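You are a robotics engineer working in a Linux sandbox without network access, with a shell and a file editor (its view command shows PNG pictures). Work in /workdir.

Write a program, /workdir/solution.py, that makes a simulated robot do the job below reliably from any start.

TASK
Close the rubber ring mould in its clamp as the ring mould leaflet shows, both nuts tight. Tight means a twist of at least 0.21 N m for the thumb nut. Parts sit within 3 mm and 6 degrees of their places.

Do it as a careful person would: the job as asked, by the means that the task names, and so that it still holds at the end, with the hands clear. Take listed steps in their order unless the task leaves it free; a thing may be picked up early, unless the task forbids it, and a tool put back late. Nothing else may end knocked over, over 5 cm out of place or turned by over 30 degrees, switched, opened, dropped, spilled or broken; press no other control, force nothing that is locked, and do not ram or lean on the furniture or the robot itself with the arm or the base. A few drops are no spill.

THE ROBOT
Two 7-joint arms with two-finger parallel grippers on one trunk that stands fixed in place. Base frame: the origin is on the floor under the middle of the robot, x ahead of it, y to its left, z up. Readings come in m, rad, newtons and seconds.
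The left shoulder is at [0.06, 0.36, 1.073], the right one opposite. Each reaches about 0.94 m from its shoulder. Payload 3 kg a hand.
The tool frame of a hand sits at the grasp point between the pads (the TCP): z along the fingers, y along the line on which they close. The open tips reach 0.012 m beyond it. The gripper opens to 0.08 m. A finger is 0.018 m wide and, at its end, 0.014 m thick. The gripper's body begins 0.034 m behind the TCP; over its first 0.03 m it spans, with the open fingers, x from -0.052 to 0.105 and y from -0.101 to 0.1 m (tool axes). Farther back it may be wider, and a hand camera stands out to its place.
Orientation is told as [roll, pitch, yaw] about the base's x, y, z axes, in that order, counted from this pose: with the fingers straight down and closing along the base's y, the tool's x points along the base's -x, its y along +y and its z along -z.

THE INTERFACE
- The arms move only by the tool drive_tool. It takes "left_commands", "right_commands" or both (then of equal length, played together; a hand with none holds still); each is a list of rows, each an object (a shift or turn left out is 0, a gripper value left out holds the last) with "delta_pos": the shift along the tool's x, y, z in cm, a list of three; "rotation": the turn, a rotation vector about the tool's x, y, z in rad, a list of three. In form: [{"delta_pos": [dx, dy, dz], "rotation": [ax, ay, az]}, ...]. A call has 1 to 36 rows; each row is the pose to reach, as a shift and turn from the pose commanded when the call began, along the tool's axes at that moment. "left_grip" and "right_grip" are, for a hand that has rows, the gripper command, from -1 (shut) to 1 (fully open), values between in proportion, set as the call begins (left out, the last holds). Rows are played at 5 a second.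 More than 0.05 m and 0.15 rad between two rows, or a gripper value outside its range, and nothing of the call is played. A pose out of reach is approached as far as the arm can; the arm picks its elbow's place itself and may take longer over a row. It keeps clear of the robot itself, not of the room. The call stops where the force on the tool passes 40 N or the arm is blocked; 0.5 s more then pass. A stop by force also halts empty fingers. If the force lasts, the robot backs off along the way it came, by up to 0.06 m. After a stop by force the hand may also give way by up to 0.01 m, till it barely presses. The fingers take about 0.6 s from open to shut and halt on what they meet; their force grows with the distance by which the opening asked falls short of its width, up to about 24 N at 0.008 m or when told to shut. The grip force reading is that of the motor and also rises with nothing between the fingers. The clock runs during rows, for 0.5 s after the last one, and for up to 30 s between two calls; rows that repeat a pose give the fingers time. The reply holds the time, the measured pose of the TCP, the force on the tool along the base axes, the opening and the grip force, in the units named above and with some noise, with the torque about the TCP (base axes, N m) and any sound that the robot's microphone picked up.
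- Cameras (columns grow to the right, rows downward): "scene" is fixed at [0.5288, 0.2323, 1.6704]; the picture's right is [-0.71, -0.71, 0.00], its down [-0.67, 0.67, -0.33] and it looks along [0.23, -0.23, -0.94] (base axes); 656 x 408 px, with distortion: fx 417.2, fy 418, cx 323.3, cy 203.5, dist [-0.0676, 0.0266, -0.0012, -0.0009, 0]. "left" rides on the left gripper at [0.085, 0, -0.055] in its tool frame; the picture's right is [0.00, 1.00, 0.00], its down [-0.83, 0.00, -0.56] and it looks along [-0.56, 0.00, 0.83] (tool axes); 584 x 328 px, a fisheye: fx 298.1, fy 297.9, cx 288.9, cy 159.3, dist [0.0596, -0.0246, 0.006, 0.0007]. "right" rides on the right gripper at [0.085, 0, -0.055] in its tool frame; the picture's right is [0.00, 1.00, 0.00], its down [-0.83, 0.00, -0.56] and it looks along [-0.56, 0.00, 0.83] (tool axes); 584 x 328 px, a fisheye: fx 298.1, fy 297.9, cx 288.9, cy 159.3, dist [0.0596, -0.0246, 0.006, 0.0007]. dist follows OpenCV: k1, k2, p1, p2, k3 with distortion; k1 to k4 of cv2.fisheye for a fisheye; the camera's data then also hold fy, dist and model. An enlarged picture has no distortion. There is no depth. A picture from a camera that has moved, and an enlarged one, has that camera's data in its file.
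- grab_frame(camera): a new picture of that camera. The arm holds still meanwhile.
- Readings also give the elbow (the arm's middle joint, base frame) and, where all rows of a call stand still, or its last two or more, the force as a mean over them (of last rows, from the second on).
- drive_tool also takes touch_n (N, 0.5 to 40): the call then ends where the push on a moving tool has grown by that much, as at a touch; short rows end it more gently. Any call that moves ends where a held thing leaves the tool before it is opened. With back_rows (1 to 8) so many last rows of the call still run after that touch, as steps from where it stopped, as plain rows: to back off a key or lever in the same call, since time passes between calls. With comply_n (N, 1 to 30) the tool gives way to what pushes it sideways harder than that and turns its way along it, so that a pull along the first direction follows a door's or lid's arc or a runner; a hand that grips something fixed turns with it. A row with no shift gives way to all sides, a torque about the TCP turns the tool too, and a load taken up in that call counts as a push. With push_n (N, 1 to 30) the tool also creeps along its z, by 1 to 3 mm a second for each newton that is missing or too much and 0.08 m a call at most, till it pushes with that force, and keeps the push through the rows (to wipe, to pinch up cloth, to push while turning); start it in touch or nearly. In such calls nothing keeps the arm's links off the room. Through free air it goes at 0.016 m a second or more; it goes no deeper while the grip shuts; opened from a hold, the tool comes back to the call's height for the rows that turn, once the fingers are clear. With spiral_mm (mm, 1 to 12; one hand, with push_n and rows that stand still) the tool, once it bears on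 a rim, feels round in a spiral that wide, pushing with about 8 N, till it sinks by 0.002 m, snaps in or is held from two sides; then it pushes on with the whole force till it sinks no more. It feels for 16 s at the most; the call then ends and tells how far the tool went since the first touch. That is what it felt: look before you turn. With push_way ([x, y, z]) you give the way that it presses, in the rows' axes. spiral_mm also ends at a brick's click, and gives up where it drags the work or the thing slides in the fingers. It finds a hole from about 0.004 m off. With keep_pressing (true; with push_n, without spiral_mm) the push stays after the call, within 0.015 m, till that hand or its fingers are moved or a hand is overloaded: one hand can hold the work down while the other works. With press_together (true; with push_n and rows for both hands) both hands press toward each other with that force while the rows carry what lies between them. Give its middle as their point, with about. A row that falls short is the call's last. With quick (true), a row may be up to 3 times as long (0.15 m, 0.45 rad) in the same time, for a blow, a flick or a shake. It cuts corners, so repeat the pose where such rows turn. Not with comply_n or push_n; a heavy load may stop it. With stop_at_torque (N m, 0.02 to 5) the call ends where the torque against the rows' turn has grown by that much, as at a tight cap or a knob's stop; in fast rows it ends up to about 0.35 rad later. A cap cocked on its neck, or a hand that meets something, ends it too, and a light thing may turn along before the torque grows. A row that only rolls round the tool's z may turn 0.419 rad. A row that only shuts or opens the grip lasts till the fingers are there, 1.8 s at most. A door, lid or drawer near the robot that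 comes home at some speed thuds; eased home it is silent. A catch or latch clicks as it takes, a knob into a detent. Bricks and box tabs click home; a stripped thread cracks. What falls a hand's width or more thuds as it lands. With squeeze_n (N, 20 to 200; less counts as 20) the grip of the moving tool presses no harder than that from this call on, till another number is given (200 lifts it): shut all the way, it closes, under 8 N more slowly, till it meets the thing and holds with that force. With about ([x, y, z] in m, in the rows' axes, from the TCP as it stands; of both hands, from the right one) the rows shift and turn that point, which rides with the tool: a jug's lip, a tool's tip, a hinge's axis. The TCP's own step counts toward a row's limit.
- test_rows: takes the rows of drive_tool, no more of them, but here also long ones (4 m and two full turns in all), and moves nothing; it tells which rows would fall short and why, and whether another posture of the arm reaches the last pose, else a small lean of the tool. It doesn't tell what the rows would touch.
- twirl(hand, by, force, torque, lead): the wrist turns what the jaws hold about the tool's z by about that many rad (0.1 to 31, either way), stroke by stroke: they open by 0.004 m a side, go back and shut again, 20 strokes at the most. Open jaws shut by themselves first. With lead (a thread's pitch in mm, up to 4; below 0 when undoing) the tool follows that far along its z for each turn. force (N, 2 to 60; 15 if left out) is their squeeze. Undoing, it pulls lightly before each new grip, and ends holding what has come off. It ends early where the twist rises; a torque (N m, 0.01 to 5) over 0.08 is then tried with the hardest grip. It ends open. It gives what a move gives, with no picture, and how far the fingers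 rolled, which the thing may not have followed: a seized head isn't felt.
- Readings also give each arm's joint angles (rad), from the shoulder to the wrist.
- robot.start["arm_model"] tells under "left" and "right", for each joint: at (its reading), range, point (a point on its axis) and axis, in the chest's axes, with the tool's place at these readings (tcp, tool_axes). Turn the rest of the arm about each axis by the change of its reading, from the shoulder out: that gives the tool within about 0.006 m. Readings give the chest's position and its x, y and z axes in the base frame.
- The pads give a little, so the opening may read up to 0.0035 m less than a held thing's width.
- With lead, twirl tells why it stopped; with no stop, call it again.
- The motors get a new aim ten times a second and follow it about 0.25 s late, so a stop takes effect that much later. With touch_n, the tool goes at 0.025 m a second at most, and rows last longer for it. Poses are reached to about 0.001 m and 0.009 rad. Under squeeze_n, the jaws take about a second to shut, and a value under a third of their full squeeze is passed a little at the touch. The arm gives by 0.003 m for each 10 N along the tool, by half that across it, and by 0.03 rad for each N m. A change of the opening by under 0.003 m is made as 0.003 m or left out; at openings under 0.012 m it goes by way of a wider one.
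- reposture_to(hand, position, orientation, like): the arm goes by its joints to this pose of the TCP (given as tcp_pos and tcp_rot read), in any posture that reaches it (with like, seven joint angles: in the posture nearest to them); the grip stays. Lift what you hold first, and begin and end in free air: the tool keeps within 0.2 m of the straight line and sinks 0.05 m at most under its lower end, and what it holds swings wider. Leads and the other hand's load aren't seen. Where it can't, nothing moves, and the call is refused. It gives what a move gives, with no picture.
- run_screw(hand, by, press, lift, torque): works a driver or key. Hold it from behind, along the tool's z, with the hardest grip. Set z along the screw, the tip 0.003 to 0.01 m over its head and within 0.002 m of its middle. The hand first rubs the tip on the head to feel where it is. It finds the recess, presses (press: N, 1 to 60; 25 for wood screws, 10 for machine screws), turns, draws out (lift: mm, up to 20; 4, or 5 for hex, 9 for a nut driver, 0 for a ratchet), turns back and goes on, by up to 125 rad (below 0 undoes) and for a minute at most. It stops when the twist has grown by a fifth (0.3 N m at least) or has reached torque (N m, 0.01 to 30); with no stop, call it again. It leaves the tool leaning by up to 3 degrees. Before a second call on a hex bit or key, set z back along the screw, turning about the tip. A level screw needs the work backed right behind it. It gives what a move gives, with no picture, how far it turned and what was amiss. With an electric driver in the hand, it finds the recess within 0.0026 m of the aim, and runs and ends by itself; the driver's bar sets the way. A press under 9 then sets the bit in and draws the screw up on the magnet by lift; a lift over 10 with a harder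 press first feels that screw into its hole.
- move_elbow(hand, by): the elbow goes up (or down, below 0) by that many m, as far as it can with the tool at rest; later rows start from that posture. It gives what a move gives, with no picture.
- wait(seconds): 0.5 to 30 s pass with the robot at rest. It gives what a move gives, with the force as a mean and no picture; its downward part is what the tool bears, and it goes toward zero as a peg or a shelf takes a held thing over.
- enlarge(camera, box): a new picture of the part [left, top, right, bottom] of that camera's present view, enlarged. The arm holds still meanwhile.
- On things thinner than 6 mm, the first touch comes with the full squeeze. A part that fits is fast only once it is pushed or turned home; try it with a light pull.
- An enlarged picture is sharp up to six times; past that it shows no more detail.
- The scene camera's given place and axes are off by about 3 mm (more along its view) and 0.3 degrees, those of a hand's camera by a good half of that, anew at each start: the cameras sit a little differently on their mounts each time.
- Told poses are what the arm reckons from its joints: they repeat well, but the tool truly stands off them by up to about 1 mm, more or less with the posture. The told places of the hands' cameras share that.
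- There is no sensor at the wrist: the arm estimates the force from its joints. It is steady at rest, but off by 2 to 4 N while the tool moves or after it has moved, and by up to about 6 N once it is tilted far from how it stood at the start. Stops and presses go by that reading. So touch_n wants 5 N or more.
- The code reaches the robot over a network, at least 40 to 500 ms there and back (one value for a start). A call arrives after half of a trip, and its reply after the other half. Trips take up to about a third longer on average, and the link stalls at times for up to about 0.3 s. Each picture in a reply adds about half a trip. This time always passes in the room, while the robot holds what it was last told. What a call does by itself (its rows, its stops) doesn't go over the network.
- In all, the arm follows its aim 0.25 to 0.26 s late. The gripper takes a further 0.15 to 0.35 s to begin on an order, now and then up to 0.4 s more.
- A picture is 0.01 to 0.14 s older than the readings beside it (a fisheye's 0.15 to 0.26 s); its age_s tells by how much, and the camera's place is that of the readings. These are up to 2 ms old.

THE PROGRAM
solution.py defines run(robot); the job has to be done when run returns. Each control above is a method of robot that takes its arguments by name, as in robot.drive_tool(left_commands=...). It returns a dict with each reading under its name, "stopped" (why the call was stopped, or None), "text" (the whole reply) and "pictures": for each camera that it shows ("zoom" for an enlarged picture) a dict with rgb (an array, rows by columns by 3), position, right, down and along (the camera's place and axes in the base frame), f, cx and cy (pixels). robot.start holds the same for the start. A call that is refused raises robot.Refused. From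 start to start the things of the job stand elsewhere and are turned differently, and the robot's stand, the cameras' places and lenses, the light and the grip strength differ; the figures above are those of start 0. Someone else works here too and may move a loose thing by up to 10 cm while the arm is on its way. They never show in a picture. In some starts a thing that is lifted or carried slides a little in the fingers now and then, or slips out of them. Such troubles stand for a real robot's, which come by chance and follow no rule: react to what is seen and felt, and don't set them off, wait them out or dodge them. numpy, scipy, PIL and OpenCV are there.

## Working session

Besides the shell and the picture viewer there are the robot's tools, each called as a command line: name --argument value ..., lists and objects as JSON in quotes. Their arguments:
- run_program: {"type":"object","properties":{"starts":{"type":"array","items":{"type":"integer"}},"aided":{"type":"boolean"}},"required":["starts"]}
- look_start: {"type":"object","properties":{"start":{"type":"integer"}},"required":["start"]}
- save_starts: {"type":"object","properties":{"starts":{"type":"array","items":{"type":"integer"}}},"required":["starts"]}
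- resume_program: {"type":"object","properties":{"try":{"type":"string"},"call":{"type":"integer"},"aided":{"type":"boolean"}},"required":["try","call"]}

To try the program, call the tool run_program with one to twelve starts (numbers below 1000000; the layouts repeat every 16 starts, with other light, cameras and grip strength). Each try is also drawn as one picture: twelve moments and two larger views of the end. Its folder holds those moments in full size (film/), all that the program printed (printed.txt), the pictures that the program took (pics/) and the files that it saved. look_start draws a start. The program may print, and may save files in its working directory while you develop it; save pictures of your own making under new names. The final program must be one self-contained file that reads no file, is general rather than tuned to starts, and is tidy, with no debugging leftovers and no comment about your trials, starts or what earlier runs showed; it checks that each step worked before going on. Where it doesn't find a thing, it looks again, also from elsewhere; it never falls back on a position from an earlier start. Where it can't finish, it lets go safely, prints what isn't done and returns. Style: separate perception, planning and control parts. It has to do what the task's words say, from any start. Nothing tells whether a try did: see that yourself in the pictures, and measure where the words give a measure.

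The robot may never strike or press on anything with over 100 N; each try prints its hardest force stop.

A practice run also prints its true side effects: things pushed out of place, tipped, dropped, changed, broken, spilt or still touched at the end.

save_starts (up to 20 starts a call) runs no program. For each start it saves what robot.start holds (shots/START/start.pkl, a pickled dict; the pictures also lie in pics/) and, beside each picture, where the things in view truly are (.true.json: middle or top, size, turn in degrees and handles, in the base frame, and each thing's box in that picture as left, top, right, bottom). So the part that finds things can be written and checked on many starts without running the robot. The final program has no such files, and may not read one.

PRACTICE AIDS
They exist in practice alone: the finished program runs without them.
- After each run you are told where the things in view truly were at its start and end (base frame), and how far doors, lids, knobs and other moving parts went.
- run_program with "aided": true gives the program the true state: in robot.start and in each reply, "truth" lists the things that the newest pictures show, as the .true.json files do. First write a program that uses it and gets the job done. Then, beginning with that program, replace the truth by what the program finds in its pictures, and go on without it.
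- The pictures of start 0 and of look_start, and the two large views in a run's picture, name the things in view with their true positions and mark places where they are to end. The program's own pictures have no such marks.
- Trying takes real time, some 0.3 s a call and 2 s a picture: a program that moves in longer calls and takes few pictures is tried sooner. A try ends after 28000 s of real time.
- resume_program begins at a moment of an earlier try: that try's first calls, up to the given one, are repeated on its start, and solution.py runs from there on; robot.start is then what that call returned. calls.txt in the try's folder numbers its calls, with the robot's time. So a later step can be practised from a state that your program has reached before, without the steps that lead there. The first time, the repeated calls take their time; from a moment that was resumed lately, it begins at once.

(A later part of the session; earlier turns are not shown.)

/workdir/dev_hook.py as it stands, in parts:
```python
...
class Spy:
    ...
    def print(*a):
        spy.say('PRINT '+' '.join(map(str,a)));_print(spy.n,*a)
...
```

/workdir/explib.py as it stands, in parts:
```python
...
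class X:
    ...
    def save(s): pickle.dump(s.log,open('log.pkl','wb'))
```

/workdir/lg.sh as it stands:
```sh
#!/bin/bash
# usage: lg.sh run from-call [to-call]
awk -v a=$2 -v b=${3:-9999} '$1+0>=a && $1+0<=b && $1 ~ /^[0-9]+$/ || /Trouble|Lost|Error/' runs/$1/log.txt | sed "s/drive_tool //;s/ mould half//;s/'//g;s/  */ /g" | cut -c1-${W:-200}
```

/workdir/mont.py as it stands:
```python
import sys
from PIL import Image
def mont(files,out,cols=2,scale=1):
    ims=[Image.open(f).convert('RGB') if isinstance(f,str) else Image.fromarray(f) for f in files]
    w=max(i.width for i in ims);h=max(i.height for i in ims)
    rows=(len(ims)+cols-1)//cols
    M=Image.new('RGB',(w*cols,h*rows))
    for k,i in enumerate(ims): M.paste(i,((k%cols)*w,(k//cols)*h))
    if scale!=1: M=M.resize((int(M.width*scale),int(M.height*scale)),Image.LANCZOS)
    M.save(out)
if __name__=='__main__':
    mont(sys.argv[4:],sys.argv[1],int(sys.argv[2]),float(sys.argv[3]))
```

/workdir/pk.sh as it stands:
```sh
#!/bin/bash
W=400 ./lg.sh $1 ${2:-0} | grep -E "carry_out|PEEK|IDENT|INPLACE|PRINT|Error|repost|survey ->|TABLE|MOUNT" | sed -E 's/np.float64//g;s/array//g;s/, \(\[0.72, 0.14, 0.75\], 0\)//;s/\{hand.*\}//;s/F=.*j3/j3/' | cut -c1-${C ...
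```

```bash
cd /workdir; for n in "core" "pink" "yellow" "plate" "nut"; do echo "== $n"; python bushlog.py "$n" 025 | sed 's/025_start//;s/tilt=//;s/, 0.0\]/]/' | sed -E 's/\] \([^)]*\)/]/' | cut -c1-230 | grep -v "\] ##" | awk -v n=$n '{k=gsub(/P12/,"P12"); if (k==1 && $0 !~ /P24|Sf|##|INF/ ) {c++; split($0,a,"IN"); s=s" "a[2]} else print} END{print c" plain:"s}'; done; cat src/38_scene.py
```

```text
== core
24 plain: T0.7 T0.2 T0.7 T0.7 T0.9 T0.3 T0.5 T0.5 T0.6 T0.7 T0.1 T0.4 T0.6 T0.5 T0.5 T0.3 T0.2 T0.6 T0.7 T0.1 T0.5 T0.4 T0.6 T0.1
== pink
50 108 [0.0] P12f3 (0.5,-0.9,13.7|0°) P24f9 (0.2,-0.0,-0.8|0°) INT-0.0
50 289 [0.0] P12f4 (0.5,0.5,-0.1|0°) INT-0.0 ##is closed and both nuts are ti
51 272 [0.0] P12f3 (0.7,-0.4,-0.4|0°) INT-0.8 ##is closed and both nuts are ti
52 114 [0.0] P12f4 (1.1,-0.2,14.2|0°) P12f2 (-0.8,-0.0,0.2|0°) INT0.2
52 287 [0.0] P12f5 (0.3,-0.3,8.3|1°) Sf4 (-0.9,0.3,4.3|6°) P24f8 (-1.3,-0.2,5.0|6°) P12f4 (7.2,1.1,20.7|7°) Sf2 (6.2,-1.8,20.7|7°) P12f3 (-1.6,-0.9,22.8|3°) Sf3! (-0.6,1.6,23.0|3°) P12f4 (2.2,1.3,20.5|2°) Sf4 (-0.1,-0.2,24.1|1°) #
52 380 [0.0] P12f3 (0.3,0.2,10.8|0°) Sf2 (-0.8,1.0,5.6|4°) P24f7 (-0.2,0.7,4.3|5°) P12f6 (0.7,-1.1,19.6|0°) Sf4 (-0.4,0.1,10.7|2°) P24f4 (-0.2,0.6,4.9|7°) P12f4 (0.5,-0.8,12.0|1°) Sf3 (-0.2,0.1,5.9|0°) P24f4 (-0.1,0.3,3.9|3°) P12f
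52 474 [0.0] P12f6 (-0.5,-0.1,11.0|0°) Sf2 (-1.1,1.2,0.5|1°) INT-0.8 ##is closed and both nuts are ti
53 275 [0.0] P12f3 (0.7,-0.5,11.3|1°) Sf1 (-0.8,0.9,1.1|0°) INT-0.3 ##is closed and both nuts are ti
54 377 [0.35, 0.35] P12f1 (-0.9,-0.1,10.9|6°) Sf1 (-1.8,-0.5,5.6|4°) P24f9 (-0.8,-0.8,3.8|5°) P12f3 (-6.8,0.5,19.0|20°) Sf2 (-16.3,2.4,19.0|43°) P24f5 ##the sprue bush has shifted in 
55 137 [0.0] P12f3 (0.9,0.8,13.8|0°) P24f7 (-2.3,0.7,1.2|1°) INT-0.1
56 153 [0.2, 0.2] P12f4 (0.4,0.5,13.5|0°) P24f7 (0.6,0.9,-0.3|0°) INT0.2
58 254 [0.0] P12f2 (0.5,-0.9,6.5|2°) Sf2 (-6.3,-1.9,4.8|2°) P24f4 (-4.3,-1.9,3.1|1°) P12f2 (6.9,0.3,19.7|1°) Sf3! (4.5,3.2,19.6|2°) P12f3 (0.0,-0.6,5.3|0°) Sf3 (0.8,-0.3,3.1|6°) P24f9 (-1.2,-0.6,6.0|9°) P12f6 (-1.1,0.9,7.2|8°) Sf1
58 364 [0.0] P12f3 (-0.1,0.3,5.8|3°) Sf3 (-1.3,1.4,3.1|7°) P24f6 (-1.3,1.1,2.9|6°) P12f2 (3.3,-0.9,19.8|4°) Sf4 (-1.2,-0.2,5.8|3°) P24f8 (0.1,-0.8,3.5|3°) P12f2 (-0.6,0.2,5.6|0°) Sf4 (-1.3,0.9,4.5|4°) P24f8 (-0.6,0.3,3.7|5°) P12f5
58 460 [0.0] P12f2 (-0.1,0.3,5.7|0°) Sf2 (-0.9,1.3,2.0|3°) INT2.2 ##is closed and both nuts are ti
59 112 [0.0] P12f3 (0.7,1.0,13.4|0°) P24f2! (0.7,-0.3,-0.2|0°) INT-0.1
59 264 [0.0] P12f2 (1.0,0.6,-0.5|0°) INT-0.4 ##is closed and both nuts are ti
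61 120 [0.0] P12f3 (0.5,-1.6,15.3|1°) P12f1 (0.6,-1.4,1.2|1°) INT-0.1
62 248 [0.0] P12f2 (0.2,-0.5,19.9|0°) Sf1 (0.9,2.0,11.8|3°) P24f1 (1.1,1.9,0.5|2°) INT-0.5 ##is closed and both nuts are ti
63 302 [0.5, 0.5] P12f2 (0.9,-0.5,0.4|0°) INT-0.8 ##is closed and both nuts are ti
6 plain: T0.1 T-0.2 T-0.1 T0.0 T-0.2 T-0.0
== yellow
50 40 [0.0] P12f3 (1.0,-0.6,3.3|3°) P24f5 (1.6,-1.4,2.8|4°) P12f1 (0.1,0.5,0.1|0°) INT0.2
50 108 [0.0] P12f3 (0.5,-0.9,13.7|0°) P24f9 (0.2,-0.0,-0.8|0°) INT-0.0
52 51 [0.0] P12f2 (0.1,-0.8,3.3|4°) P24f8 (1.3,-0.6,0.7|0°) INT0.4
52 114 [0.0] P12f4 (1.1,-0.2,14.2|0°) P12f2 (-0.8,-0.0,0.2|0°) INT0.2
55 137 [0.0] P12f3 (0.9,0.8,13.8|0°) P24f7 (-2.3,0.7,1.2|1°) INT-0.1
56 153 [0.2, 0.2] P12f4 (0.4,0.5,13.5|0°) P24f7 (0.6,0.9,-0.3|0°) INT0.2
59 112 [0.0] P12f3 (0.7,1.0,13.4|0°) P24f2! (0.7,-0.3,-0.2|0°) INT-0.1
61 51 [0.0] P12f5 (0.5,-0.0,3.7|4°) P12f7 (-0.0,-1.3,0.9|0°) INT0.4
61 120 [0.0] P12f3 (0.5,-1.6,15.3|1°) P12f1 (0.6,-1.4,1.2|1°) INT-0.1
63 73 [0.0] P12f4 (1.0,0.5,3.4|4°) P24f5 (1.4,1.1,3.1|4°) P12f6 (0.9,0.6,4.2|2°) P12f9 (0.4,-0.6,1.6|1°) INT0.2
38 plain: T0.7 T0.2 T-0.1 T0.7 T0.7 T0.1 T0.9 T0.3 T0.4 T0.5 T0.5 T-0.2 T0.2 T0.6 T0.7 T-0.1 T1.1 T0.1 T0.4 T0.9 T0.6 T0.5 T0.2 T0.5 T0.3 T0.0 T0.3 T0.2 T0.6 T0.7 T0.1 T0.4 T0.5 T0.4 T-0.2 T0.6 T0.1 T-0.0
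== plate
50 128 [0.0] P12f7 (-0.0,0.2,3.3|5°) Sf1 (-0.0,-1.0,0.4|1°) INT0.1
53 147 [0.0] P12f4 (1.0,0.6,8.3|0°) Sf1 (-0.3,-0.2,1.0|1°) INT0.5
55 158 [0.0] P12f0! ##the part slipped out of the fi
56 174 [0.0] P12f5 (0.9,-0.2,2.7|6°) Sf2 (-0.7,-0.5,-0.2|0°) INT0.8
61 146 [0.0] P12f4 (0.7,-0.0,0.2|0°) INT-0.1 ##the thumb nut was not found.
63 173 [0.0] P12f8 (0.9,-0.1,3.1|6°) Sf1 (-0.5,-1.7,0.5|1°) INT-0.0
6 plain: T0.0 T0.2 T-0.0 T0.4 T0.1 T0.0
== nut
56 212 [0.0] P12f6 (-0.2,-0.2,0.4|0°) INT0.1 ##the right arm fell short of a 
59 170 [0.0] P12f2 (-0.4,-0.2,3.7|3°) Sf2 (-0.3,-0.4,0.6|0°) INT0.3
61 176 [0.0] P12f6 (0.4,0.3,-0.1|0°) INT-0.2 ##the thumb nut cannot be brough
18 plain: T0.1 T0.5 T-0.4 T0.3 T0.1 T0.1 T0.2 T0.1 T-0.1 T0.2 T-0.2 T-0.2 T0.3 T0.1 T-0.3 T-0.3 T0.5 T0.2
@dataclass(eq=False)
class Thing:
    shape: Shape
    pose: np.ndarray = None

    @property
    def name(self):
        return self.shape.name

    @property
    def position(self):
        return self.pose[:3, 3]

    @property
    def stands(self):
        return self.pose is not None and is_upright(self.pose)

    def covers(self, point, margin):
        local = transform(inverse(self.pose), point)[:2].astype(np.float32)
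        return cv2.pointPolygonTest((self.shape.outline / MM).astype(np.float32), tuple(local / MM), True) > -margin / MM


def nearest_equivalent(shape, pose, former):
    """Of the poses that look the same, the one that is turned least from the former."""
    if former is None or shape.is_round:
        return pose
    turn = yaw_of(former) - yaw_of(pose)
    return pose @ flat_pose(yaw=turn - wrapped(turn, shape.period))


def best_assignment(things, found):
    """For each thing a sighting of its shape or None, no two at one place, with the greatest merit in all."""
    def merit(choice):
        chosen = [sighting for sighting in choice if sighting]
        if any(np.linalg.norm(a[2][:2, 3] - b[2][:2, 3]) < 0.45 * (a[1].width + b[1].width)
               for a, b in itertools.combinations(chosen, 2)):
            return -1.0
        return sum(sighting[0] for sighting in chosen)

    options = [[None] + [sighting for sighting in found if sighting[1] is thing.shape] for thing in things]
    return max(itertools.product(*options), key=merit)


class Scene:
    """What is known of the table and of the things on it."""

    LOW_CLUTTER, TALL_CLUTTER, CLUTTER_SLOPE = 24 * MM, 0.28, 2.8

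    def __init__(self):
        self.clamp, self.yellow, self.stout, self.slim, self.pink, self.plate, self.bush = map(
            Thing, (CLAMP, YELLOW, STOUT, SLIM, PINK, PLATE, BUSH))
        self.nuts = [Thing(NUT), Thing(NUT)]
        self.parts = [self.yellow, self.stout, self.slim, self.pink, self.plate, *self.nuts, self.bush]
        self.mounted, self.held = [], None
        self.table = self.clutter = self.bare = None
        self.brass_spots = []

    @property
    def stack(self):
        return [self.clamp] + self.mounted

    @property
    def loose(self):
        return [part for part in self.parts if part not in self.mounted and part is not self.held]

    @property
    def missing(self):
        return [part for part in self.loose if part.pose is None]

    def bodies(self, without=()):
        absent = [*without, *self.carried_with(self.held)]
        return [(thing.shape.solids, thing.pose) for thing in [self.clamp] + self.parts if thing.pose is not None and thing not in absent]

    def bodies_near(self, point, without=()):
        return [body for body in self.bodies(without) if np.linalg.norm(body[1][:2, 3] - point[:2]) < 0.2]

    def stack_shape(self):
        back = inverse(self.clamp.pose) if self.mounted else None
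        return replace(CLAMP, riders=tuple((part.shape, back @ part.pose) for part in self.mounted))

    def move_stack(self, pose):
        for part in self.mounted:
            part.pose = pose @ inverse(self.clamp.pose) @ part.pose
        self.clamp.pose = pose

    def carried_with(self, thing):
        return self.stack if thing is self.clamp else [thing]

    def put(self, thing, pose):
        if thing is self.clamp:
            self.move_stack(pose)
        thing.pose = pose

    @contextmanager
    def supposing(self):
        """Undo, on leaving, whatever was moved or mounted meanwhile."""
        poses, mounted = {thing: thing.pose for thing in [self.clamp] + self.parts}, list(self.mounted)
        yield
        self.mounted = mounted
        for thing, pose in poses.items():
            thing.pose = pose

    def set_table(self, z):
        for thing in [self.clamp] + self.parts:
            if thing.pose is not None:
                thing.pose = raised(thing.pose, z - self.table)
        self.table = z

    def measure_table(self, views):
        self.table = table_height(views)
        heights = [fit_pose(views, shape, max(found, key=lambda sighting: sighting[0])[2], ANY_HEIGHT, reach=4 * MM)[0][2, 3]
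                   for shape in (YELLOW, PINK, PLATE) if (found := sightings(views, shape, self.table, True))]
        self.table = float(np.median(heights)) if heights else self.table

    def find_stack(self, views):
        """Find the clamp, with all that is mounted in it, wherever it stands in the views."""
        colours = ["steel"] + [part.shape.colour for part in self.mounted]
        shape = self.stack_shape()
        shape.period = 2 * np.pi if self.mounted else np.pi
        found = sightings(views, shape, self.table, True, colours=colours)
        if found:
            self.move_stack(nearest_equivalent(CLAMP, max(found, key=lambda sighting: sighting[0])[2], self.clamp.pose))
        return bool(found)

    def survey(self, views):
        """Find all things anew; returns those that the views do not show."""
        if self.table is None:
            self.measure_table(views)
        bare = np.fmax.reduce([view.from_above(view.colours["table"], self.table) for view in views]) > 0.5
        top = table_top(bare)
        open_ground = top & ~wide_parts(~bare)
        placed = list(self.stack) if self.find_stack(views) else []
        missing = [] if placed else [self.clamp]
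        for group in ([PLATE], [YELLOW], [PINK], [NUT], [STOUT, SLIM, BUSH]):
            things = [thing for thing in self.loose if thing.shape in group]
            others = [(thing.shape.solids, thing.pose) for thing in placed]
            found = [sighting for shape in {thing.shape for thing in things}
                     for sighting in sightings(views, shape, self.table, open_ground | (shape.width > NUT.width), others)
                     if not any(other.shape.colour == shape.colour and other.covers(sighting[2][:3, 3], 3 * MM) for other in placed)]
            for thing, sighting in zip(things, best_assignment(things, found)):
                thing.pose = sighting[2] if sighting else None
                (placed if sighting else missing).append(thing)
        self.map_clutter(views, top)
        self.brass_spots = [spot for spot in brass_spots(views, self.table, open_ground)
                            if not any(thing.shape.colour == "gold" and thing.covers(spot, 6 * MM) for thing in placed)]
        return missing

    def map_clutter(self, views, top):
        """Heights for all else on the table: small things count as low, wide ones as leaning sheets."""
        layers = [view.from_above(np.where(view.shadow_of(self.bodies(), 5 * MM) & ~view.colours["table"], np.nan,
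                                           ~view.colours["table"]), self.table) for view in views]
        seen = np.isfinite(np.fmax.reduce([view.from_above(view.unblocked, self.table) for view in views]))
        strange = ndimage.binary_opening((np.fmin.reduce(layers) > 0.5) | ~seen, iterations=2)
        strange_on_top = ndimage.binary_opening(strange & top, iterations=3)
        sheets = Grid.depth_inside(~wide_parts(strange_on_top)) < 0.03
        slope = np.minimum(self.CLUTTER_SLOPE * Grid.depth_inside(strange), self.TALL_CLUTTER)
        self.clutter = (strange_on_top * np.maximum(self.LOW_CLUTTER, slope * sheets)).astype(np.float32)
        self.bare = top & ~strange

    def identify(self, view, spot, suspect):
        """Find which brass part is near the spot and how it lies; the suspect takes that part's former pose."""
        others = self.bodies_near(spot, [suspect])
        fits = [] if suspect.pose is None else [(suspect, fit_resting([view], suspect.shape, suspect.pose, ON_TABLE, others))]
        fits += [(thing, fit) for thing in self.loose if thing.shape.is_round
                 for fit in close_sightings(view, thing.shape, np.append(spot[:2], self.table), others)]
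        merits = [((thing, pose), support * (1 if brass_top_agrees([view], thing.shape, pose) else 0.6))
                  for thing, (pose, support) in fits if share_shown(view, thing.shape, pose, others) > 0.25]
        if not merits or (best := likeliest(merits))[1] < CLEAR_SUPPORT:
            return False
        thing, pose = best[0]
        suspect.pose, thing.pose = thing.pose, pose
        Grid.paint(self.clutter, corners_of((thing.shape.padded(8 * MM), pose)), 0.0)
        return True

    def update_loose(self, thing, view):
        """Fit a loose thing close to where it was; returns whether the view could be made sense of."""
        pose, support = fit_any_way_round(view, thing.shape, thing.pose, self.bodies_near(thing.position, [thing]))
        if thing.shape.is_round and (support < FULL_SUPPORT or not brass_top_agrees([view], thing.shape, pose)):
            return self.identify(view, thing.position, thing)
        if support > CLEAR_SUPPORT:
            thing.pose = nearest_equivalent(thing.shape, pose, thing.pose)
        return support > CLEAR_SUPPORT

    def find_in_place(self, thing, place, view):
        """Look for a part in or just above its place, and count it as mounted if it sits home; returns whether it is there."""
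        thing.pose, others = place.pose, self.bodies_near(place.pose[:3, 3], [thing])
        if thing.shape is NUT:
            found = seated = self.update_nut(thing, view)
        else:
            pose, support = likeliest([fit_resting([view], thing.shape, raised(place.pose, gap), IN_SEAT, others, 2 * MM)
                                       for gap in np.arange(0, place.entry + 1 * MM, 2.5 * MM)])
            found, seated = support > FAIR_SUPPORT, pose[2, 3] - place.pose[2, 3] < 3 * MM
            thing.pose = place.pose if seated else pose
        if found and seated:
            self.mounted.append(thing)
        return found

    def update_stack(self, view, leeway=ON_TABLE, reach=4 * MM):
        """Fit the clamp and what is mounted close to where they were; returns whether the view bears them out."""
        others = self.bodies_near(self.clamp.position, self.stack)
        pose, support = fit_pose([view], self.stack_shape(), self.clamp.pose, leeway, others, levelled(self.clamp.pose), reach)
        if support < FAIR_SUPPORT:
            return False
        self.move_stack(pose)
        for thing in self.stack:
            others = self.bodies_near(thing.position, [thing])
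            if self.mounted and thing.shape is not NUT and share_shown(view, thing.shape, thing.pose, others) > 0.25:
                pose, support = fit_resting([view], thing.shape, levelled(thing.pose), IN_STACK, others, 1.5 * MM)
                thing.pose = pose if support > FAIR_SUPPORT else thing.pose
        return True

    def update_nut(self, nut, view):
        """Find how high a nut stands on its stud; returns whether the view bears it out."""
        stud = min((transform(self.clamp.pose, (*stud, 0.0)) for stud in STUDS), key=lambda foot: np.linalg.norm(foot - nut.position))
        others = self.bodies_near(nut.position, [nut])
        fits = [fit_pose([view], NUT, flat_pose(*stud + UP * height, yaw), ON_STUD, others)
                for height in np.linspace(PLATE_TOP, THREAD_START, 4) for yaw in look_alike_turns(NUT)]
        pose, support = max(fits, key=lambda fit: fit[1])
        if support > FAIR_SUPPORT:
            nut.pose = pose
        return support > FAIR_SUPPORT

    def play_under(self, nut):
        """The gap between a nut and the plate."""
        return nut.position[2] - self.plate.position[2] - PLATE_HEIGHT

    def label_share(self, view, side):
        """How much of one long side of the clamp shows paper, where bare steel mirrors the table; None if hidden."""
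        points = transform(self.clamp.pose, [(x * MM, side * 45.3 * MM, z * MM) for x in range(-40, 41, 2) for z in (4, 5.5, 7)])
        points = points[view.clear_of(points, self.bodies_near(self.clamp.position, [self.clamp]))]
        if len(points) < 50:
            return None
        return 1 - float(view.sample(view.project(points), view.colours["table"].astype(np.float32)).mean())
```

```bash
cd /workdir; W=210 ./lg.sh 025_start56 228 256 | grep -v " fit " | cut -c1-210; echo; W=170 ./lg.sh 025_start54 404 414 | grep -v " fit "
```

```text
228 500 r n=8 {} p=[589.7 60.9 856.6] F=[-0.4 -0.5 0.7] Mz=-0.14 w=37.3 j3=0.28 j7=0.17 ez=1.27 | 
229 501 r n=3 {} p=[589.7 60.9 861.6] F=[-0.1 0.1 1. ] Mz=-0.21 w=37.3 j3=0.29 j7=0.17 ez=1.27 | 
230 501 NUT ok=True play=7.23 []
230 501 INPLACE thumb nut True mounted=True [(np.float64(0.1), 0.9)]
230 501 fasten 
230 501 run_down 
231 508 r n=26 {right_grip: 0.12} p=[590.2 61. 861. ] F=[-0.3 -1.1 0.2] Mz=-0.02 w=45.2 j3=0.71 j7=-2.13 ez=1.25 | 
232 508 NUT ok=True play=7.66 []
233 511 r n=4 {} p=[589.4 61.7 832.2] F=[-0.2 -0.3 1.1] Mz=-0.01 w=45.2 j3=0.68 j7=-2.12 ez=1.23 | 
234 513 r n=6 {touch_n: 7.0} p=[589.3 61.8 815.6] F=[-0.4 -0.8 2.1] Mz=0.05 w=45.2 j3=0.66 j7=-2.11 ez=1.23 | 
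235 584 twirl r n=0 {hand: right, by: 31.0, torque: 0.08, lead: 1.25} p=[589.3 60.6 813.2] F=[-0.8 -0.4 -0.1] Mz=-0.09 w=44.6 j3=-0.22 j7=2.08 ez=1.25 | fingers rolled: 14.137 strokes: 9
236 655 twirl r n=0 {hand: right, by: np.float64(20.87), torque: 0.08, lead: 1.25} p=[589. 61.4 809.5] F=[ 0.5 -0.2 0.6] Mz=-0.07 w=42.2 j3=-0.25 j7=2.09 ez=1.25 | fingers rolled: 15.708 strokes: 6
237 696 twirl r n=0 {hand: right, by: np.float64(5.16), torque: 0.08, lead: 1.25} p=[588.6 61.1 808.7] F=[-0.9 -1.3 1.2] Mz=-0.01 w=42.2 j3=-0.04 j7=1.07 ez=1.25 | fingers rolled: 5.166 strokes: 5
238 699 r n=8 {} p=[588.1 61.5 853.7] F=[-0.4 0.3 1.6] Mz=-0.21 w=42.2 j3=-0.04 j7=1.07 ez=1.28 | 
239 706 r n=34 {right_grip: 0.12} p=[590.3 61. 854.4] F=[-1.7 -0.2 1.6] Mz=-0.08 w=45.5 j3=0.61 j7=-2.17 ez=1.25 | 
240 706 NUT ok=True play=0.78 []
240 706 run_down 
241 713 r n=23 {right_grip: 0.12} p=[545.3 -41. 861.2] F=[-0.4 -0.2 0.5] Mz=0.00 w=45.5 j3=0.26 j7=-0.25 ez=1.33 | 
242 713 NUT ok=True play=6.90 []
243 715 r n=4 {} p=[545.6 -41.8 831.5] F=[-1.5 0.7 1.4] Mz=0.17 w=45.5 j3=0.24 j7=-0.24 ez=1.32 | 
244 717 r n=6 {touch_n: 7.0} p=[545.7 -42.1 816.5] F=[-1.1 0.1 2. ] Mz=0.01 w=45.5 j3=0.23 j7=-0.23 ez=1.31 | 
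245 788 twirl r n=0 {hand: right, by: 31.0, torque: 0.08, lead: 1.25} p=[545.2 -41.7 812.1] F=[0. 1.1 2.8] Mz=-0.02 w=44.6 j3=-0.53 j7=2.08 ez=1.29 | fingers rolled: 18.5 strokes: 7
246 848 twirl r n=0 {hand: right, by: np.float64(12.67), torque: 0.08, lead: 1.25} p=[544.7 -42.2 809.6] F=[-1.9 0.4 1.3] Mz=-0.04 w=42.2 j3=-0.52 j7=2.08 ez=1.29 | fingers rolled: 12.566 strokes: 6
247 850 r n=8 {} p=[545.4 -41.8 854.4] F=[-2.1 -0.1 0.8] Mz=-0.18 w=42.2 j3=-0.68 j7=2.08 ez=1.31 | 
248 853 r n=34 {right_grip: 0.12} p=[544.7 -42.2 853.6] F=[-0.4 0.7 0.7] Mz=-0.06 w=45.5 j3=-1.51 j7=2.08 ez=1.09 | right hand out of reach, approached as far as the arm can: row 5 (row 5: joint 7 at its end (1
249 855 r n=30 {right_grip: 0.12} p=[544.8 -40.1 855. ] F=[0.9 0.1 0.1] Mz=-0.04 w=45.5 j3=-1.53 j7=2.08 ez=1.08 | right hand out of reach, approached as far as the arm can: row 2 (row 2: joint 7 at its end (1 
250 856 r n=30 {right_grip: 0.12} p=[544.8 -40.2 854.7] F=[ 0.9 -0.1 0. ] Mz=-0.05 w=45.5 j3=-1.52 j7=2.08 ez=1.08 | right hand out of reach, approached as far as the arm can: row 2 (row 2: joint 7 at its end (
250 856 PRINT Set back: the right arm fell short of a pose.
251 858 r n=36 {right_grip: 1.0} p=[544.3 -41.9 854.7] F=[ 1.1 -0.1 -0.2] Mz=0.00 w=79.9 j3=-1.53 j7=2.08 ez=1.08 | right hand out of reach, approached as far as the arm can: row 1 (row 1: joint 7 at its end (1
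252 859 r n=36 {right_grip: 1.0} p=[543.9 -42.4 854.6] F=[ 0.8 0.4 -0.1] Mz=-0.08 w=79.9 j3=-1.52 j7=2.07 ez=1.09 | right hand out of reach, approached as far as the arm can: row 1 (row 1: joint 7 at its end (1
253 860 r n=36 {right_grip: 1.0} p=[543. -41.8 854.9] F=[ 0.1 -0.4 0.2] Mz=-0.08 w=79.9 j3=-1.50 j7=2.07 ez=1.09 | right hand out of reach, approached as far as the arm can: row 1 (row 1: joint 7 at its end (1 
253 860 PRINT Set back: the right arm fell short of a pose.
254 861 r n=36 {right_grip: 1.0} p=[543.1 -41.9 855.9] F=[-0.6 -0.2 -0.1] Mz=-0.08 w=79.9 j3=-1.51 j7=2.07 ez=1.09 | right hand out of reach, approached as far as the arm can: row 1 (row 1: joint 7 at its end (
255 862 r n=36 {right_grip: 1.0} p=[541.7 -42. 856.1] F=[-0.6 -0.2 -0.1] Mz=-0.10 w=79.9 j3=-1.51 j7=2.07 ez=1.09 | right hand out of reach, approached as far as the arm can: row 1 (row 1: joint 7 at its end (1
256 863 r n=36 {right_grip: 1.0} p=[540.7 -40.8 857.1] F=[-0.2 -0.4 -0.4] Mz=-0.09 w=79.9 j3=-1.51 j7=2.08 ez=1.10 | right hand out of reach, approached as far as the arm can: row 1 (row 1: joint 7 at its end (
256 863 PRINT Set back: the right arm fell short of a pose.

404 1539 MEAS slid=[-9.5 1.7 0.8] off=[-6.8 0.5 19. ] r=[ 2.8 20.3 -0.5]
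405 1548 l n=5 {push_n: 14.0, spiral_mm: 3} p=[728.3 -37.7 817.3] F=[ 0.3 -1.5 -1.9] Mz=-0.04 w=14.6 j3=-0.21 j7=0.62 ez=1.20 | the left tool went since the first touch: 
406 1548 MEAS slid=[-10.4 0.9 8.7] off=[-16.3 2.4 19. ] r=[ 5.4 42.8 -1.1]
407 1552 l n=5 {push_n: 24.0} p=[729.2 -37.9 806. ] F=[-3. 3.8 19.1] Mz=0.03 w=14.7 j3=-0.22 j7=0.63 ez=1.19 | 
408 1552 PRINT Set back: the sprue bush has shifted in the fingers.
408 1552 put_back 
409 1556 l n=8 {} p=[728.7 -38.1 846.4] F=[ 1.5 -1.6 -3.2] Mz=-0.07 w=14.6 j3=-0.21 j7=0.60 ez=1.22 | 
410 1557 l n=3 {} p=[728.7 -37.9 860.5] F=[-0.3 -1.8 -4.3] Mz=0.12 w=14.6 j3=-0.22 j7=0.61 ez=1.23 | 
411 1565 l n=36 {} p=[811.5 62.5 869.6] F=[ 0.3 -2.2 -2. ] Mz=0.06 w=14.6 j3=-0.33 j7=-1.34 ez=1.18 | 
412 1570 l n=26 {} p=[861.2 123.1 872.1] F=[ 0.5 -0.6 -2.3] Mz=-0.04 w=14.6 j3=0.63 j7=-3.64 ez=1.15 | left hand out of reach, approached as far as the arm can: row 20 (r
413 1572 l n=7 {} p=[862.2 123.7 871.2] F=[ 1. -0.2 -2.5] Mz=-0.10 w=14.6 j3=0.61 j7=-3.66 ez=1.15 | left hand out of reach, approached as far as the arm can: row 2 (row 
414 1573 l n=7 {} p=[863.3 123.2 870.3] F=[ 0. -0.4 -3.5] Mz=-0.01 w=14.6 j3=0.58 j7=-3.66 ez=1.15 | left hand out of reach, approached as far as the arm can: row 2 (row 
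414 1573 PRINT Set back: the left arm fell short of a pose.
414 1573 put_back 
```

```bash
cd /workdir; tail -8 runs/025_start54/log.txt | cut -c1-260; echo; ./pk.sh 025_start61 | head -50
```

```text
450  1623 put_back 
451  1625   drive_tool l n=3 {} p=[871.5 127.3 877.2] F=[ 0.1 -1.1 -3.9] Mz=-0.15 w=14.6 j3=0.35 j7=-3.66 ez=1.16 | 
452  1626   drive_tool l n=3 {} p=[871.3 126.8 876.5] F=[ 0.5 -1.2 -4.3] Mz=-0.09 w=14.6 j3=0.34 j7=-3.66 ez=1.16 | left hand out of reach, approached as far as the arm can: row 1 (row 1: joint 5, 7 at its end (1 is at the shoulder); short by 0.018 m and 0.052
453  1627   drive_tool l n=3 {} p=[871.3 126.7 876.5] F=[ 0.3 -1.  -4.4] Mz=-0.07 w=14.6 j3=0.34 j7=-3.66 ez=1.16 | left hand out of reach, approached as far as the arm can: row 1 (row 1: joint 5, 7 at its end (1 is at the shoulder); short by 0.017 m and 0.052
454  1629   drive_tool l n=3 {} p=[871.3 126.7 876.5] F=[ 0.4 -1.2 -4.2] Mz=-0.09 w=14.6 j3=0.34 j7=-3.66 ez=1.16 | left hand out of reach, approached as far as the arm can: row 1 (row 1: joint 5, 7 at its end (1 is at the shoulder); short by 0.017 m and 0.052
454  1629 PRINT Set back: the left arm fell short of a pose.
455  1630   drive_tool l n=34 {'touch_n': 7.0} p=[872.1 127.  870.1] F=[ 0.3 -1.  -3.2] Mz=-0.10 w=14.6 j3=0.34 j7=-3.66 ez=1.16 | left hand out of reach, approached as far as the arm can: row 3 (row 3: joint 5, 7 at its end (1 is at the shoulder); short by 0.
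455  1630 PRINT Not done: the sprue bush is not in its place.

 7 13 reposture_to r n=0  p=[ 379.3 -499.5 1074.1] j3=0.10 j7=-0.47 ez=1.38 | 
 11 18 survey -> [thumb nut, thumb nut]
 25 63 survey -> [thumb nut, thumb nut, stout core]
 27 80 TABLE 737.7 -> 740.3
 38 103 MOUNT [ 1.3 1.3 -1.5] [-0.9 -0. -0. ] z=740.1 sup=1.00
 47 125 MOUNT [0.3 2.4 1.1] [-1. 0.2 0.1] z=740.3 sup=1.00
 49 133 IDENT stout core True [(stout core, ([ 527. , -106.1, 740.3]), 0, ), (slim core, ([612.5, 148.5, 740.2]), 0, ), (sprue bus
 51 139 carry_out yellow left cost=2.5 host=clamp tilt=[0.0, 0.0]
 53 151 reposture_to r n=0  p=[ 379.5 -499.8 1071.2] j3=0.11 j7=-0.47 ez=1.38 | 
 77 186 INPLACE yellow True mounted=True [((0.4), 1.0), ((0.4), 1.0), ((0.4), 1.0)]
 77 186 carry_out stout core right cost=0.0 host=yellow tilt=[0.0, 0.0]
 79 193 reposture_to l n=0  p=[ 379.2 500.4 1070.4] j3=0.10 j7=-0.48 ez=1.38 | 
 98 221 INPLACE stout core True mounted=True [((0.7), 0.81), ((0.7), 0.81), ((0.8), 0.81), ((3.9), 0.46)]
 98 221 carry_out slim core left cost=0.0 host=yellow tilt=[0.0, 0.0]
120 258 INPLACE slim core True mounted=True [((0.1), 0.89), ((0.2), 0.89), ((0.2), 0.89), ((2.4), 0.5)]
120 258 carry_out pink right cost=0.3 host=yellow mould half tilt=[0.0, 0.0]
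146 300 INPLACE pink True mounted=True [((-0.1), 1.0), ((-0.1), 1.0), ((-0.1), 1.0), ((-0.1), 1.0)]
146 300 carry_out pressure plate right cost=0.0 host=clamp tilt=[0.0, 0.0]
166 331 INPLACE pressure plate True mounted=True [((-0.1), 0.94), ((-0.1), 0.94), ((-0.1), 0.94), ((9.0), 0.35)]
166 331 PRINT Set back: the thumb nut was not found.
176 352 survey -> []
176 352 carry_out thumb nut right cost=0.0 host=clamp tilt=[0.0, 0.0]
195 384 INPLACE thumb nut True mounted=True [((-0.2), 0.88)]
195 384 PRINT Set back: the thumb nut cannot be brought to its place.
205 404 survey -> [thumb nut]
219 439 survey -> [thumb nut]
221 450 INPLACE thumb nut False mounted=False [((-0.5), 0.13)]
221 450 PRINT Set back: the thumb nut was not found.
231 470 survey -> [thumb nut]
233 480 reposture_to l n=0  p=[ 380.2 500.9 1073. ] j3=0.11 j7=-0.48 ez=1.38 | 
246 506 survey -> [thumb nut]
248 517 INPLACE thumb nut False mounted=False [((-0.5), 0.14)]
248 517 PRINT Set back: the thumb nut was not found.
250 522 reposture_to l n=0  p=[ 378.9 499.6 1072. ] j3=0.10 j7=-0.47 ez=1.38 | 
259 538 survey -> []
259 538 PRINT Set back: the thumb nut cannot be brought to its place.
266 557 reposture_to r n=0  p=[ 380.6 -500.4 1074.1] j3=0.12 j7=-0.48 ez=1.38 | 
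270 563 survey -> []
270 563 PRINT Set back: the thumb nut cannot be brought to its place.
280 586 survey -> [thumb nut]
294 621 survey -> [thumb nut]
296 632 INPLACE thumb nut False mounted=False [((-0.4), 0.15)]
296 632 PRINT Set back: the thumb nut was not found.
298 638 reposture_to l n=0  p=[ 379.8 500.5 1072.8] j3=0.10 j7=-0.47 ez=1.38 | 
307 654 survey -> [thumb nut]
316 679 reposture_to r n=0  p=[ 378.9 -500.1 1075. ] j3=0.11 j7=-0.47 ez=1.38 | 
322 690 survey -> [thumb nut]
324 702 INPLACE thumb nut False mounted=False [((-0.5), 0.14)]
324 702 PRINT Set back: the thumb nut was not found.
326 708 reposture_to l n=0  p=[ 380.5 499.9 1072.8] j3=0.11 j7=-0.48 ez=1.38 | 
```

```bash
cd /workdir; cat src/35_find.py; sed -n 1,200p src/30_fit.py | grep -n "colours" | head; cat dl.py
```

```text
ON_TABLE = (0.01, 0.01, 0.3 * MM, 0.0003, 0.0003, 0.3)
ANY_HEIGHT = (0.01, 0.01, 0.01, 0.002, 0.002, 0.3)
IN_STACK = (1 * MM, 1 * MM, 0.1 * MM, 0.0003, 0.0003, 0.02)
ON_STUD = (0.1 * MM, 0.1 * MM, 3 * MM, 0.0003, 0.0003, 0.3)
IN_SEAT = (0.3 * MM, 0.3 * MM, 2 * MM, 0.0003, 0.0003, 0.02)
IN_FINGERS = (1 * MM, 0.3 * MM, 2 * MM, 0.002, 0.03, 0.003)
FAIR_SUPPORT, CLEAR_SUPPORT, FULL_SUPPORT = 0.42, 0.52, 0.78


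def levelled(pose):
    return flat_pose(*pose[:3, 3], yaw_of(pose))


def fit_resting(views, shape, pose, leeway, others, reach=4 * MM):
    """A fit of a part that is not held; a round one has no turn about its axis to be found."""
    spins = shape.is_round and abs(pose[2, 2]) > 0.5
    return fit_pose(views, shape, pose, leeway[:5] + (1e-3,) if spins else leeway, others, reach=reach)


def likeliest(fits):
    """The best of some fits; the first is the one expected, and gives way only to a clearly better one."""
    expected, *others = fits
    return max([(expected, expected[1] + 0.08)] + [(fit, fit[1]) for fit in others], key=lambda entry: entry[1])[0]


def hull_slice(views, masks, z):
    """The cells at height z that every view shows inside its mask; NaN where none looks."""
    return np.fmin.reduce([view.from_above(mask, z) for view, mask in zip(views, masks)])


def table_height(views):
    """Roughly the height at which the views agree best on where the table's top shows."""
    def discord(z):
        layers = [view.from_above(view.colours["table"], z) for view in views]
        shared = np.isfinite(layers).sum(0) > 1
        most, least = np.fmax.reduce(layers)[shared], np.fmin.reduce(layers)[shared]
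        return (most - least).sum() / max(most.sum(), 1.0) if most.sum() > 2000 else 1.0

    rough = min(np.arange(0.56, 0.92, 0.02), key=discord)
    return min(rough + np.arange(-16, 17, 4) * MM, key=discord) - 4 * MM


def table_top(bare):
    """The map's cells that lie on the table: the smallest rectangle round all that is seen bare."""
    top = np.zeros(Grid.SHAPE, np.uint8)
    cells = np.argwhere(ndimage.binary_opening(bare, iterations=8))[:, ::-1].astype(np.int32)
    if len(cells):
        cv2.fillConvexPoly(top, cv2.boxPoints(cv2.minAreaRect(cells)).round().astype(np.int32), 1)
    return top > 0


def wide_parts(mask):
    """The parts of a map's mask that are wider than any part of the mould."""
    return Grid.depth_inside(Grid.depth_inside(mask) <= 0.06) < 0.06


def peaks_of(scores, least, spacing):
    """The cells at which a map's scores peak, the highest first."""
    peaks = np.argwhere((scores > least) & (scores == ndimage.maximum_filter(scores, int(spacing / Grid.CELL))))
    return sorted(map(tuple, peaks), key=lambda cell: -scores[cell])


def outline_template(shape, yaw):
    """Weights that add up the cells inside the outline and take off those in a band around it."""
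    corners = shape.outline @ rotation(UP * yaw)[:2, :2].T
    half = int(np.abs(corners).max() / Grid.CELL) + 4
    inside = np.zeros((8 * (2 * half + 1),) * 2, np.uint8)
    cv2.fillConvexPoly(inside, np.rint(8 * (corners[:, ::-1] / Grid.CELL + half) + 3.5).astype(np.int32), 1)
    band = (cv2.distanceTransform(1 - inside, cv2.DIST_L2, 3) < 20) & (inside == 0)
    inside, band = (cv2.resize(part.astype(np.float32), None, fx=1 / 8, fy=1 / 8, interpolation=cv2.INTER_AREA)
                    for part in (inside, band))
    return inside / inside.sum() - band / band.sum()


def outline_matches(views, shape, table, allowed, colours):
    """Poses at which the shape's outline stands out in its colours, the best first, with their scores."""
    evidence = hull_slice(views, [np.any([view.colours[name] for name in colours], 0) for view in views], table + shape.height)
    if shape.waist < shape.height:
        evidence = np.fmin(evidence, hull_slice(views, [~view.colours["table"] for view in views], table + shape.waist))
    evidence = np.nan_to_num(evidence, nan=0.4)
    yaws = np.arange(0, np.pi, np.radians(5)) if shape.period >= np.pi else [0.0]
    scores = np.array([cv2.filter2D(evidence, -1, outline_template(shape, yaw)) for yaw in yaws])
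    best = scores.max(0) * allowed
    return [(flat_pose(*Grid.place(cell), table, yaws[scores[:, cell[0], cell[1]].argmax()]), float(best[cell]))
            for cell in peaks_of(best, 0.42, shape.width)[:8]]


def look_alike_turns(shape):
    """Turns that leave the outline as it is, or nearly, but not the part."""
    return {2 * np.pi: (0.0, np.pi), np.pi / 6: (0.0, np.pi / 12)}.get(shape.period, (0.0,))


def fit_any_way_round(view, shape, pose, others):
    fits = [fit_resting([view], shape, pose @ flat_pose(yaw=turn), ON_TABLE, others) for turn in look_alike_turns(shape)]
    return max(fits, key=lambda fit: fit[1])


def fit_held(view, shape, pose, axes, others):
    """Where a held part is, which may have slid or tipped between the fingers; axes are the tool's."""
    fits = []
    for tip, slide in itertools.product((0.0, 0.15, -0.15), (0, 3, 6, -3, 9, 12)):
        guess = nudged(pose, np.concatenate([-UP * slide * MM, axes[:, 1] * tip]))
        fits.append(fit_pose([view], shape, guess, IN_FINGERS, others, reach=2.5 * MM, axes=axes))
        if fits[-1][1] > FULL_SUPPORT:
            break
    return likeliest(fits)


def fit_view_by_view(views, shape, pose, others):
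    """The mean of the fits to each view alone, which bears cameras that disagree a little."""
    shown = [share_shown(view, shape, pose, others) for view in views]
    fits = [fit_resting([view], shape, pose, ON_TABLE, others) for view, share in zip(views, shown) if share > 0.6 * max(shown)]
    if not fits:
        return pose, 0.0
    weights = np.array([support for _, support in fits]) ** 3 + 1e-6
    step = np.average([pose_difference(fitted, pose) for fitted, _ in fits], 0, weights)
    return nudged(pose, step), float(np.mean([support for _, support in fits]))


def looks_hollow(views, top):
    """Whether a brass part's top has a dark middle, as the bush's funnel has."""
    middle = top + np.concatenate([circle(radius * MM, 0, count=12)[:, :3] for radius in (1, 2.5, 4)])
    rim = top + circle(6.5 * MM, 0, count=24)[:, :3]
    ratios = [np.percentile(view.sample(view.project(middle))[:, 0], 15) / np.median(view.sample(view.project(rim))[:, 0] + 1)
              for view in views if view.clear_of(middle, ()).all()]
    return bool(ratios) and np.median(ratios) < 0.8


def brass_top_agrees(views, shape, pose):
    return not (shape.is_round and is_upright(pose)) or looks_hollow(views, transform(pose, UP * shape.height)) == (shape is BUSH)


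def sightings(views, shape, table, allowed, others=(), colours=None):
    """Where the views show a part of this shape standing on the table: (merit, shape, pose), merit up to 1."""
    found = []
    for guess, score in outline_matches(views, shape, table, allowed, colours or [shape.colour]):
        fits = [fit_view_by_view(views, shape, guess @ flat_pose(yaw=turn), others) for turn in look_alike_turns(shape)]
        pose, support = max(fits, key=lambda fit: fit[1])
        if support > 0.45:
            found.append((support * np.sqrt(score) * (1 if brass_top_agrees(views, shape, pose) else 0.6), shape, pose))
    return found


def brass_spots(views, table, allowed):
    """Places on the table at which something small looks like brass, the likeliest first."""
    def share_of_views(z):
        layers = np.array([view.from_above(view.colours["gold"], z) for view in views])
        return np.nansum(layers, 0) / np.maximum(np.isfinite(layers).sum(0), 1)

    disc = outline_template(SLIM, 0.0)
    scores = np.max([cv2.filter2D(share_of_views(table + z * MM).astype(np.float32), -1, disc) for z in (12, 22, 33)], 0) * allowed
    return [np.append(Grid.place(cell), table) for cell in peaks_of(scores, 0.25, 40 * MM)[:6]]


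def silhouette_match(view, shape, pose, evidence):
    """Slide the part over the table to where its silhouette stands out best: (score, pose)."""
    def shrunk(image):
        return cv2.resize(image.astype(np.float32), None, fx=0.25, fy=0.25, interpolation=cv2.INTER_AREA)

    inside = shrunk(view.shadow_of([(shape.solids, pose)], 0.0))
    if inside.sum() < 9:
        return 0.0, pose
    reach = int(0.4 * np.sqrt(inside.sum())) | 1
    near = cv2.dilate(inside, cv2.getStructuringElement(cv2.MORPH_ELLIPSE, (reach + 2, reach + 2)))
    left, top, width, height = cv2.boundingRect((near > 0).astype(np.uint8))
    template = (inside / inside.sum() - (near - inside) / (near - inside).sum())[top:top + height, left:left + width]
    _, score, _, corner = cv2.minMaxLoc(cv2.matchTemplate(shrunk(evidence), template, cv2.TM_CCORR))
    middle = corners_of((shape.solids, pose)).mean(0)
    pixel = view.project(middle) + 4 * (np.array(corner) - (left, top))
    return score, shifted(pose, view.on_level(pixel, middle[2]) - middle)


def close_sightings(view, shape, spot, others):
    """Fits of a brass part near the spot, standing and in each of its rests: (pose, support)."""
    evidence = (0.5 * view.colours["gold"] + 0.5 * ~view.colours["table"]) * (view.unblocked & ~view.shadow_of(others, 1.5 * MM))
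    fits = []
    for rest in (np.eye(4), *shape.rests):
        yaws = ALL_YAWS if abs(rest[2, 2]) < 0.5 else (0.0,)
        matches = sorted((silhouette_match(view, shape, flat_pose(*spot, yaw) @ rest, evidence) for yaw in yaws), key=lambda match: -match[0])
        for _, guess in matches[:4]:
            score, guess = silhouette_match(view, shape, guess, evidence)
            if score > 0.3:
                fits.append(fit_resting([view], shape, guess, ON_TABLE, others))
    return fits


100:    def colours(self):
import pickle,sys,glob,json,time
for f in sorted(glob.glob('/workdir/src/[0-4]*.py')): exec(compile(open(f).read(),f,'exec'))
from mont import mont
np.set_printoptions(precision=2,suppress=True,linewidth=170)
def cam(p):
    A=np.array([p['right'],p['down'],p['along']]).T; U,_,V=np.linalg.svd(A); return make_pose(p['position'],U@V)
def draw(v,sh,pose,oth=(),im=None,col=(255,0,0)):
    im=v.rgb.copy() if im is None else im;e=visible_edges(v,sh,pose,oth)
    for p in v.project(transform(pose,e[:,:3])): cv2.circle(im,(int(p[0]*8),int(p[1]*8)),7,col,-1,cv2.LINE_AA,3)
    return im
NAMES={'yellow mould half':YELLOW,'pink mould half':PINK,'pressure plate':PLATE,'mould clamp':CLAMP,'slim brass core':SLIM,'stout brass core':STOUT,'brass sprue bush':BUSH,'thumb nut':NUT}
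def truth(s):
    T={}
    for c in('scene','left','right'):
        for t in json.load(open(f'/workdir/shots/{s%16}/pics/000_{c}.true.json'))['things']: T[(t['name'],tuple(t['centre']))]=t
    return [(NAMES[t['name']],flat_pose(*t['centre'][:2],.74,np.radians(t['yaw']))) for t in T.values() if t['name'] in NAMES]

def survey_log(s):
    return pickle.load(open(glob.glob(f'/workdir/runs/00[89]_start{16+s}/log.pkl')[0],'rb'))[0]
def views_of(log): return [View(e['pic'],cam(e['pic']),[(hand_solids(e['width']),e['tool'])]) for e in log]
CAM_ON_TOOL=make_pose((0.085,0,-0.055),Rotation.from_matrix(np.array([[0,1,0],[-.829,0,-.559],[-.559,0,.829]]).T).as_matrix())
def run_views(run,width=0.08):
    out=[]
    for f in sorted(glob.glob(f'/workdir/runs/{run}/pics/*_zoom.png')):
        j=json.load(open(f[:-3]+'json'));j['rgb']=cv2.imread(f)[...,::-1]
        c=cam(j);out.append(View(j,c,[(hand_solids(width),c@inverse(CAM_ON_TOOL))]))
    return out
```

```bash
cd /workdir; python - <<'E'
from PIL import Image
import glob
fs=sorted(glob.glob('runs/025_start61/pics/*_zoom.png'))[:10]
print(fs)
ims=[Image.open(f).convert('RGB').resize((400,400)) for f in fs]
W=Image.new('RGB',(2000,800))
for i,im in enumerate(ims): W.paste(im,(400*(i%5),400*(i//5)))
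W.save('v/a.png')
E
```

```text
['runs/025_start61/pics/004_zoom.png', 'runs/025_start61/pics/006_zoom.png', 'runs/025_start61/pics/011_zoom.png', 'runs/025_start61/pics/014_zoom.png', 'runs/025_start61/pics/018_zoom.png', 'runs/025_start61/pics/021_zoom.png', 'runs/025_start61/pics/023_zoom.png', 'runs/025_start61/pics/027_zoom.png', 'runs/025_start61/pics/030_zoom.png', 'runs/025_start61/pics/032_zoom.png']
```

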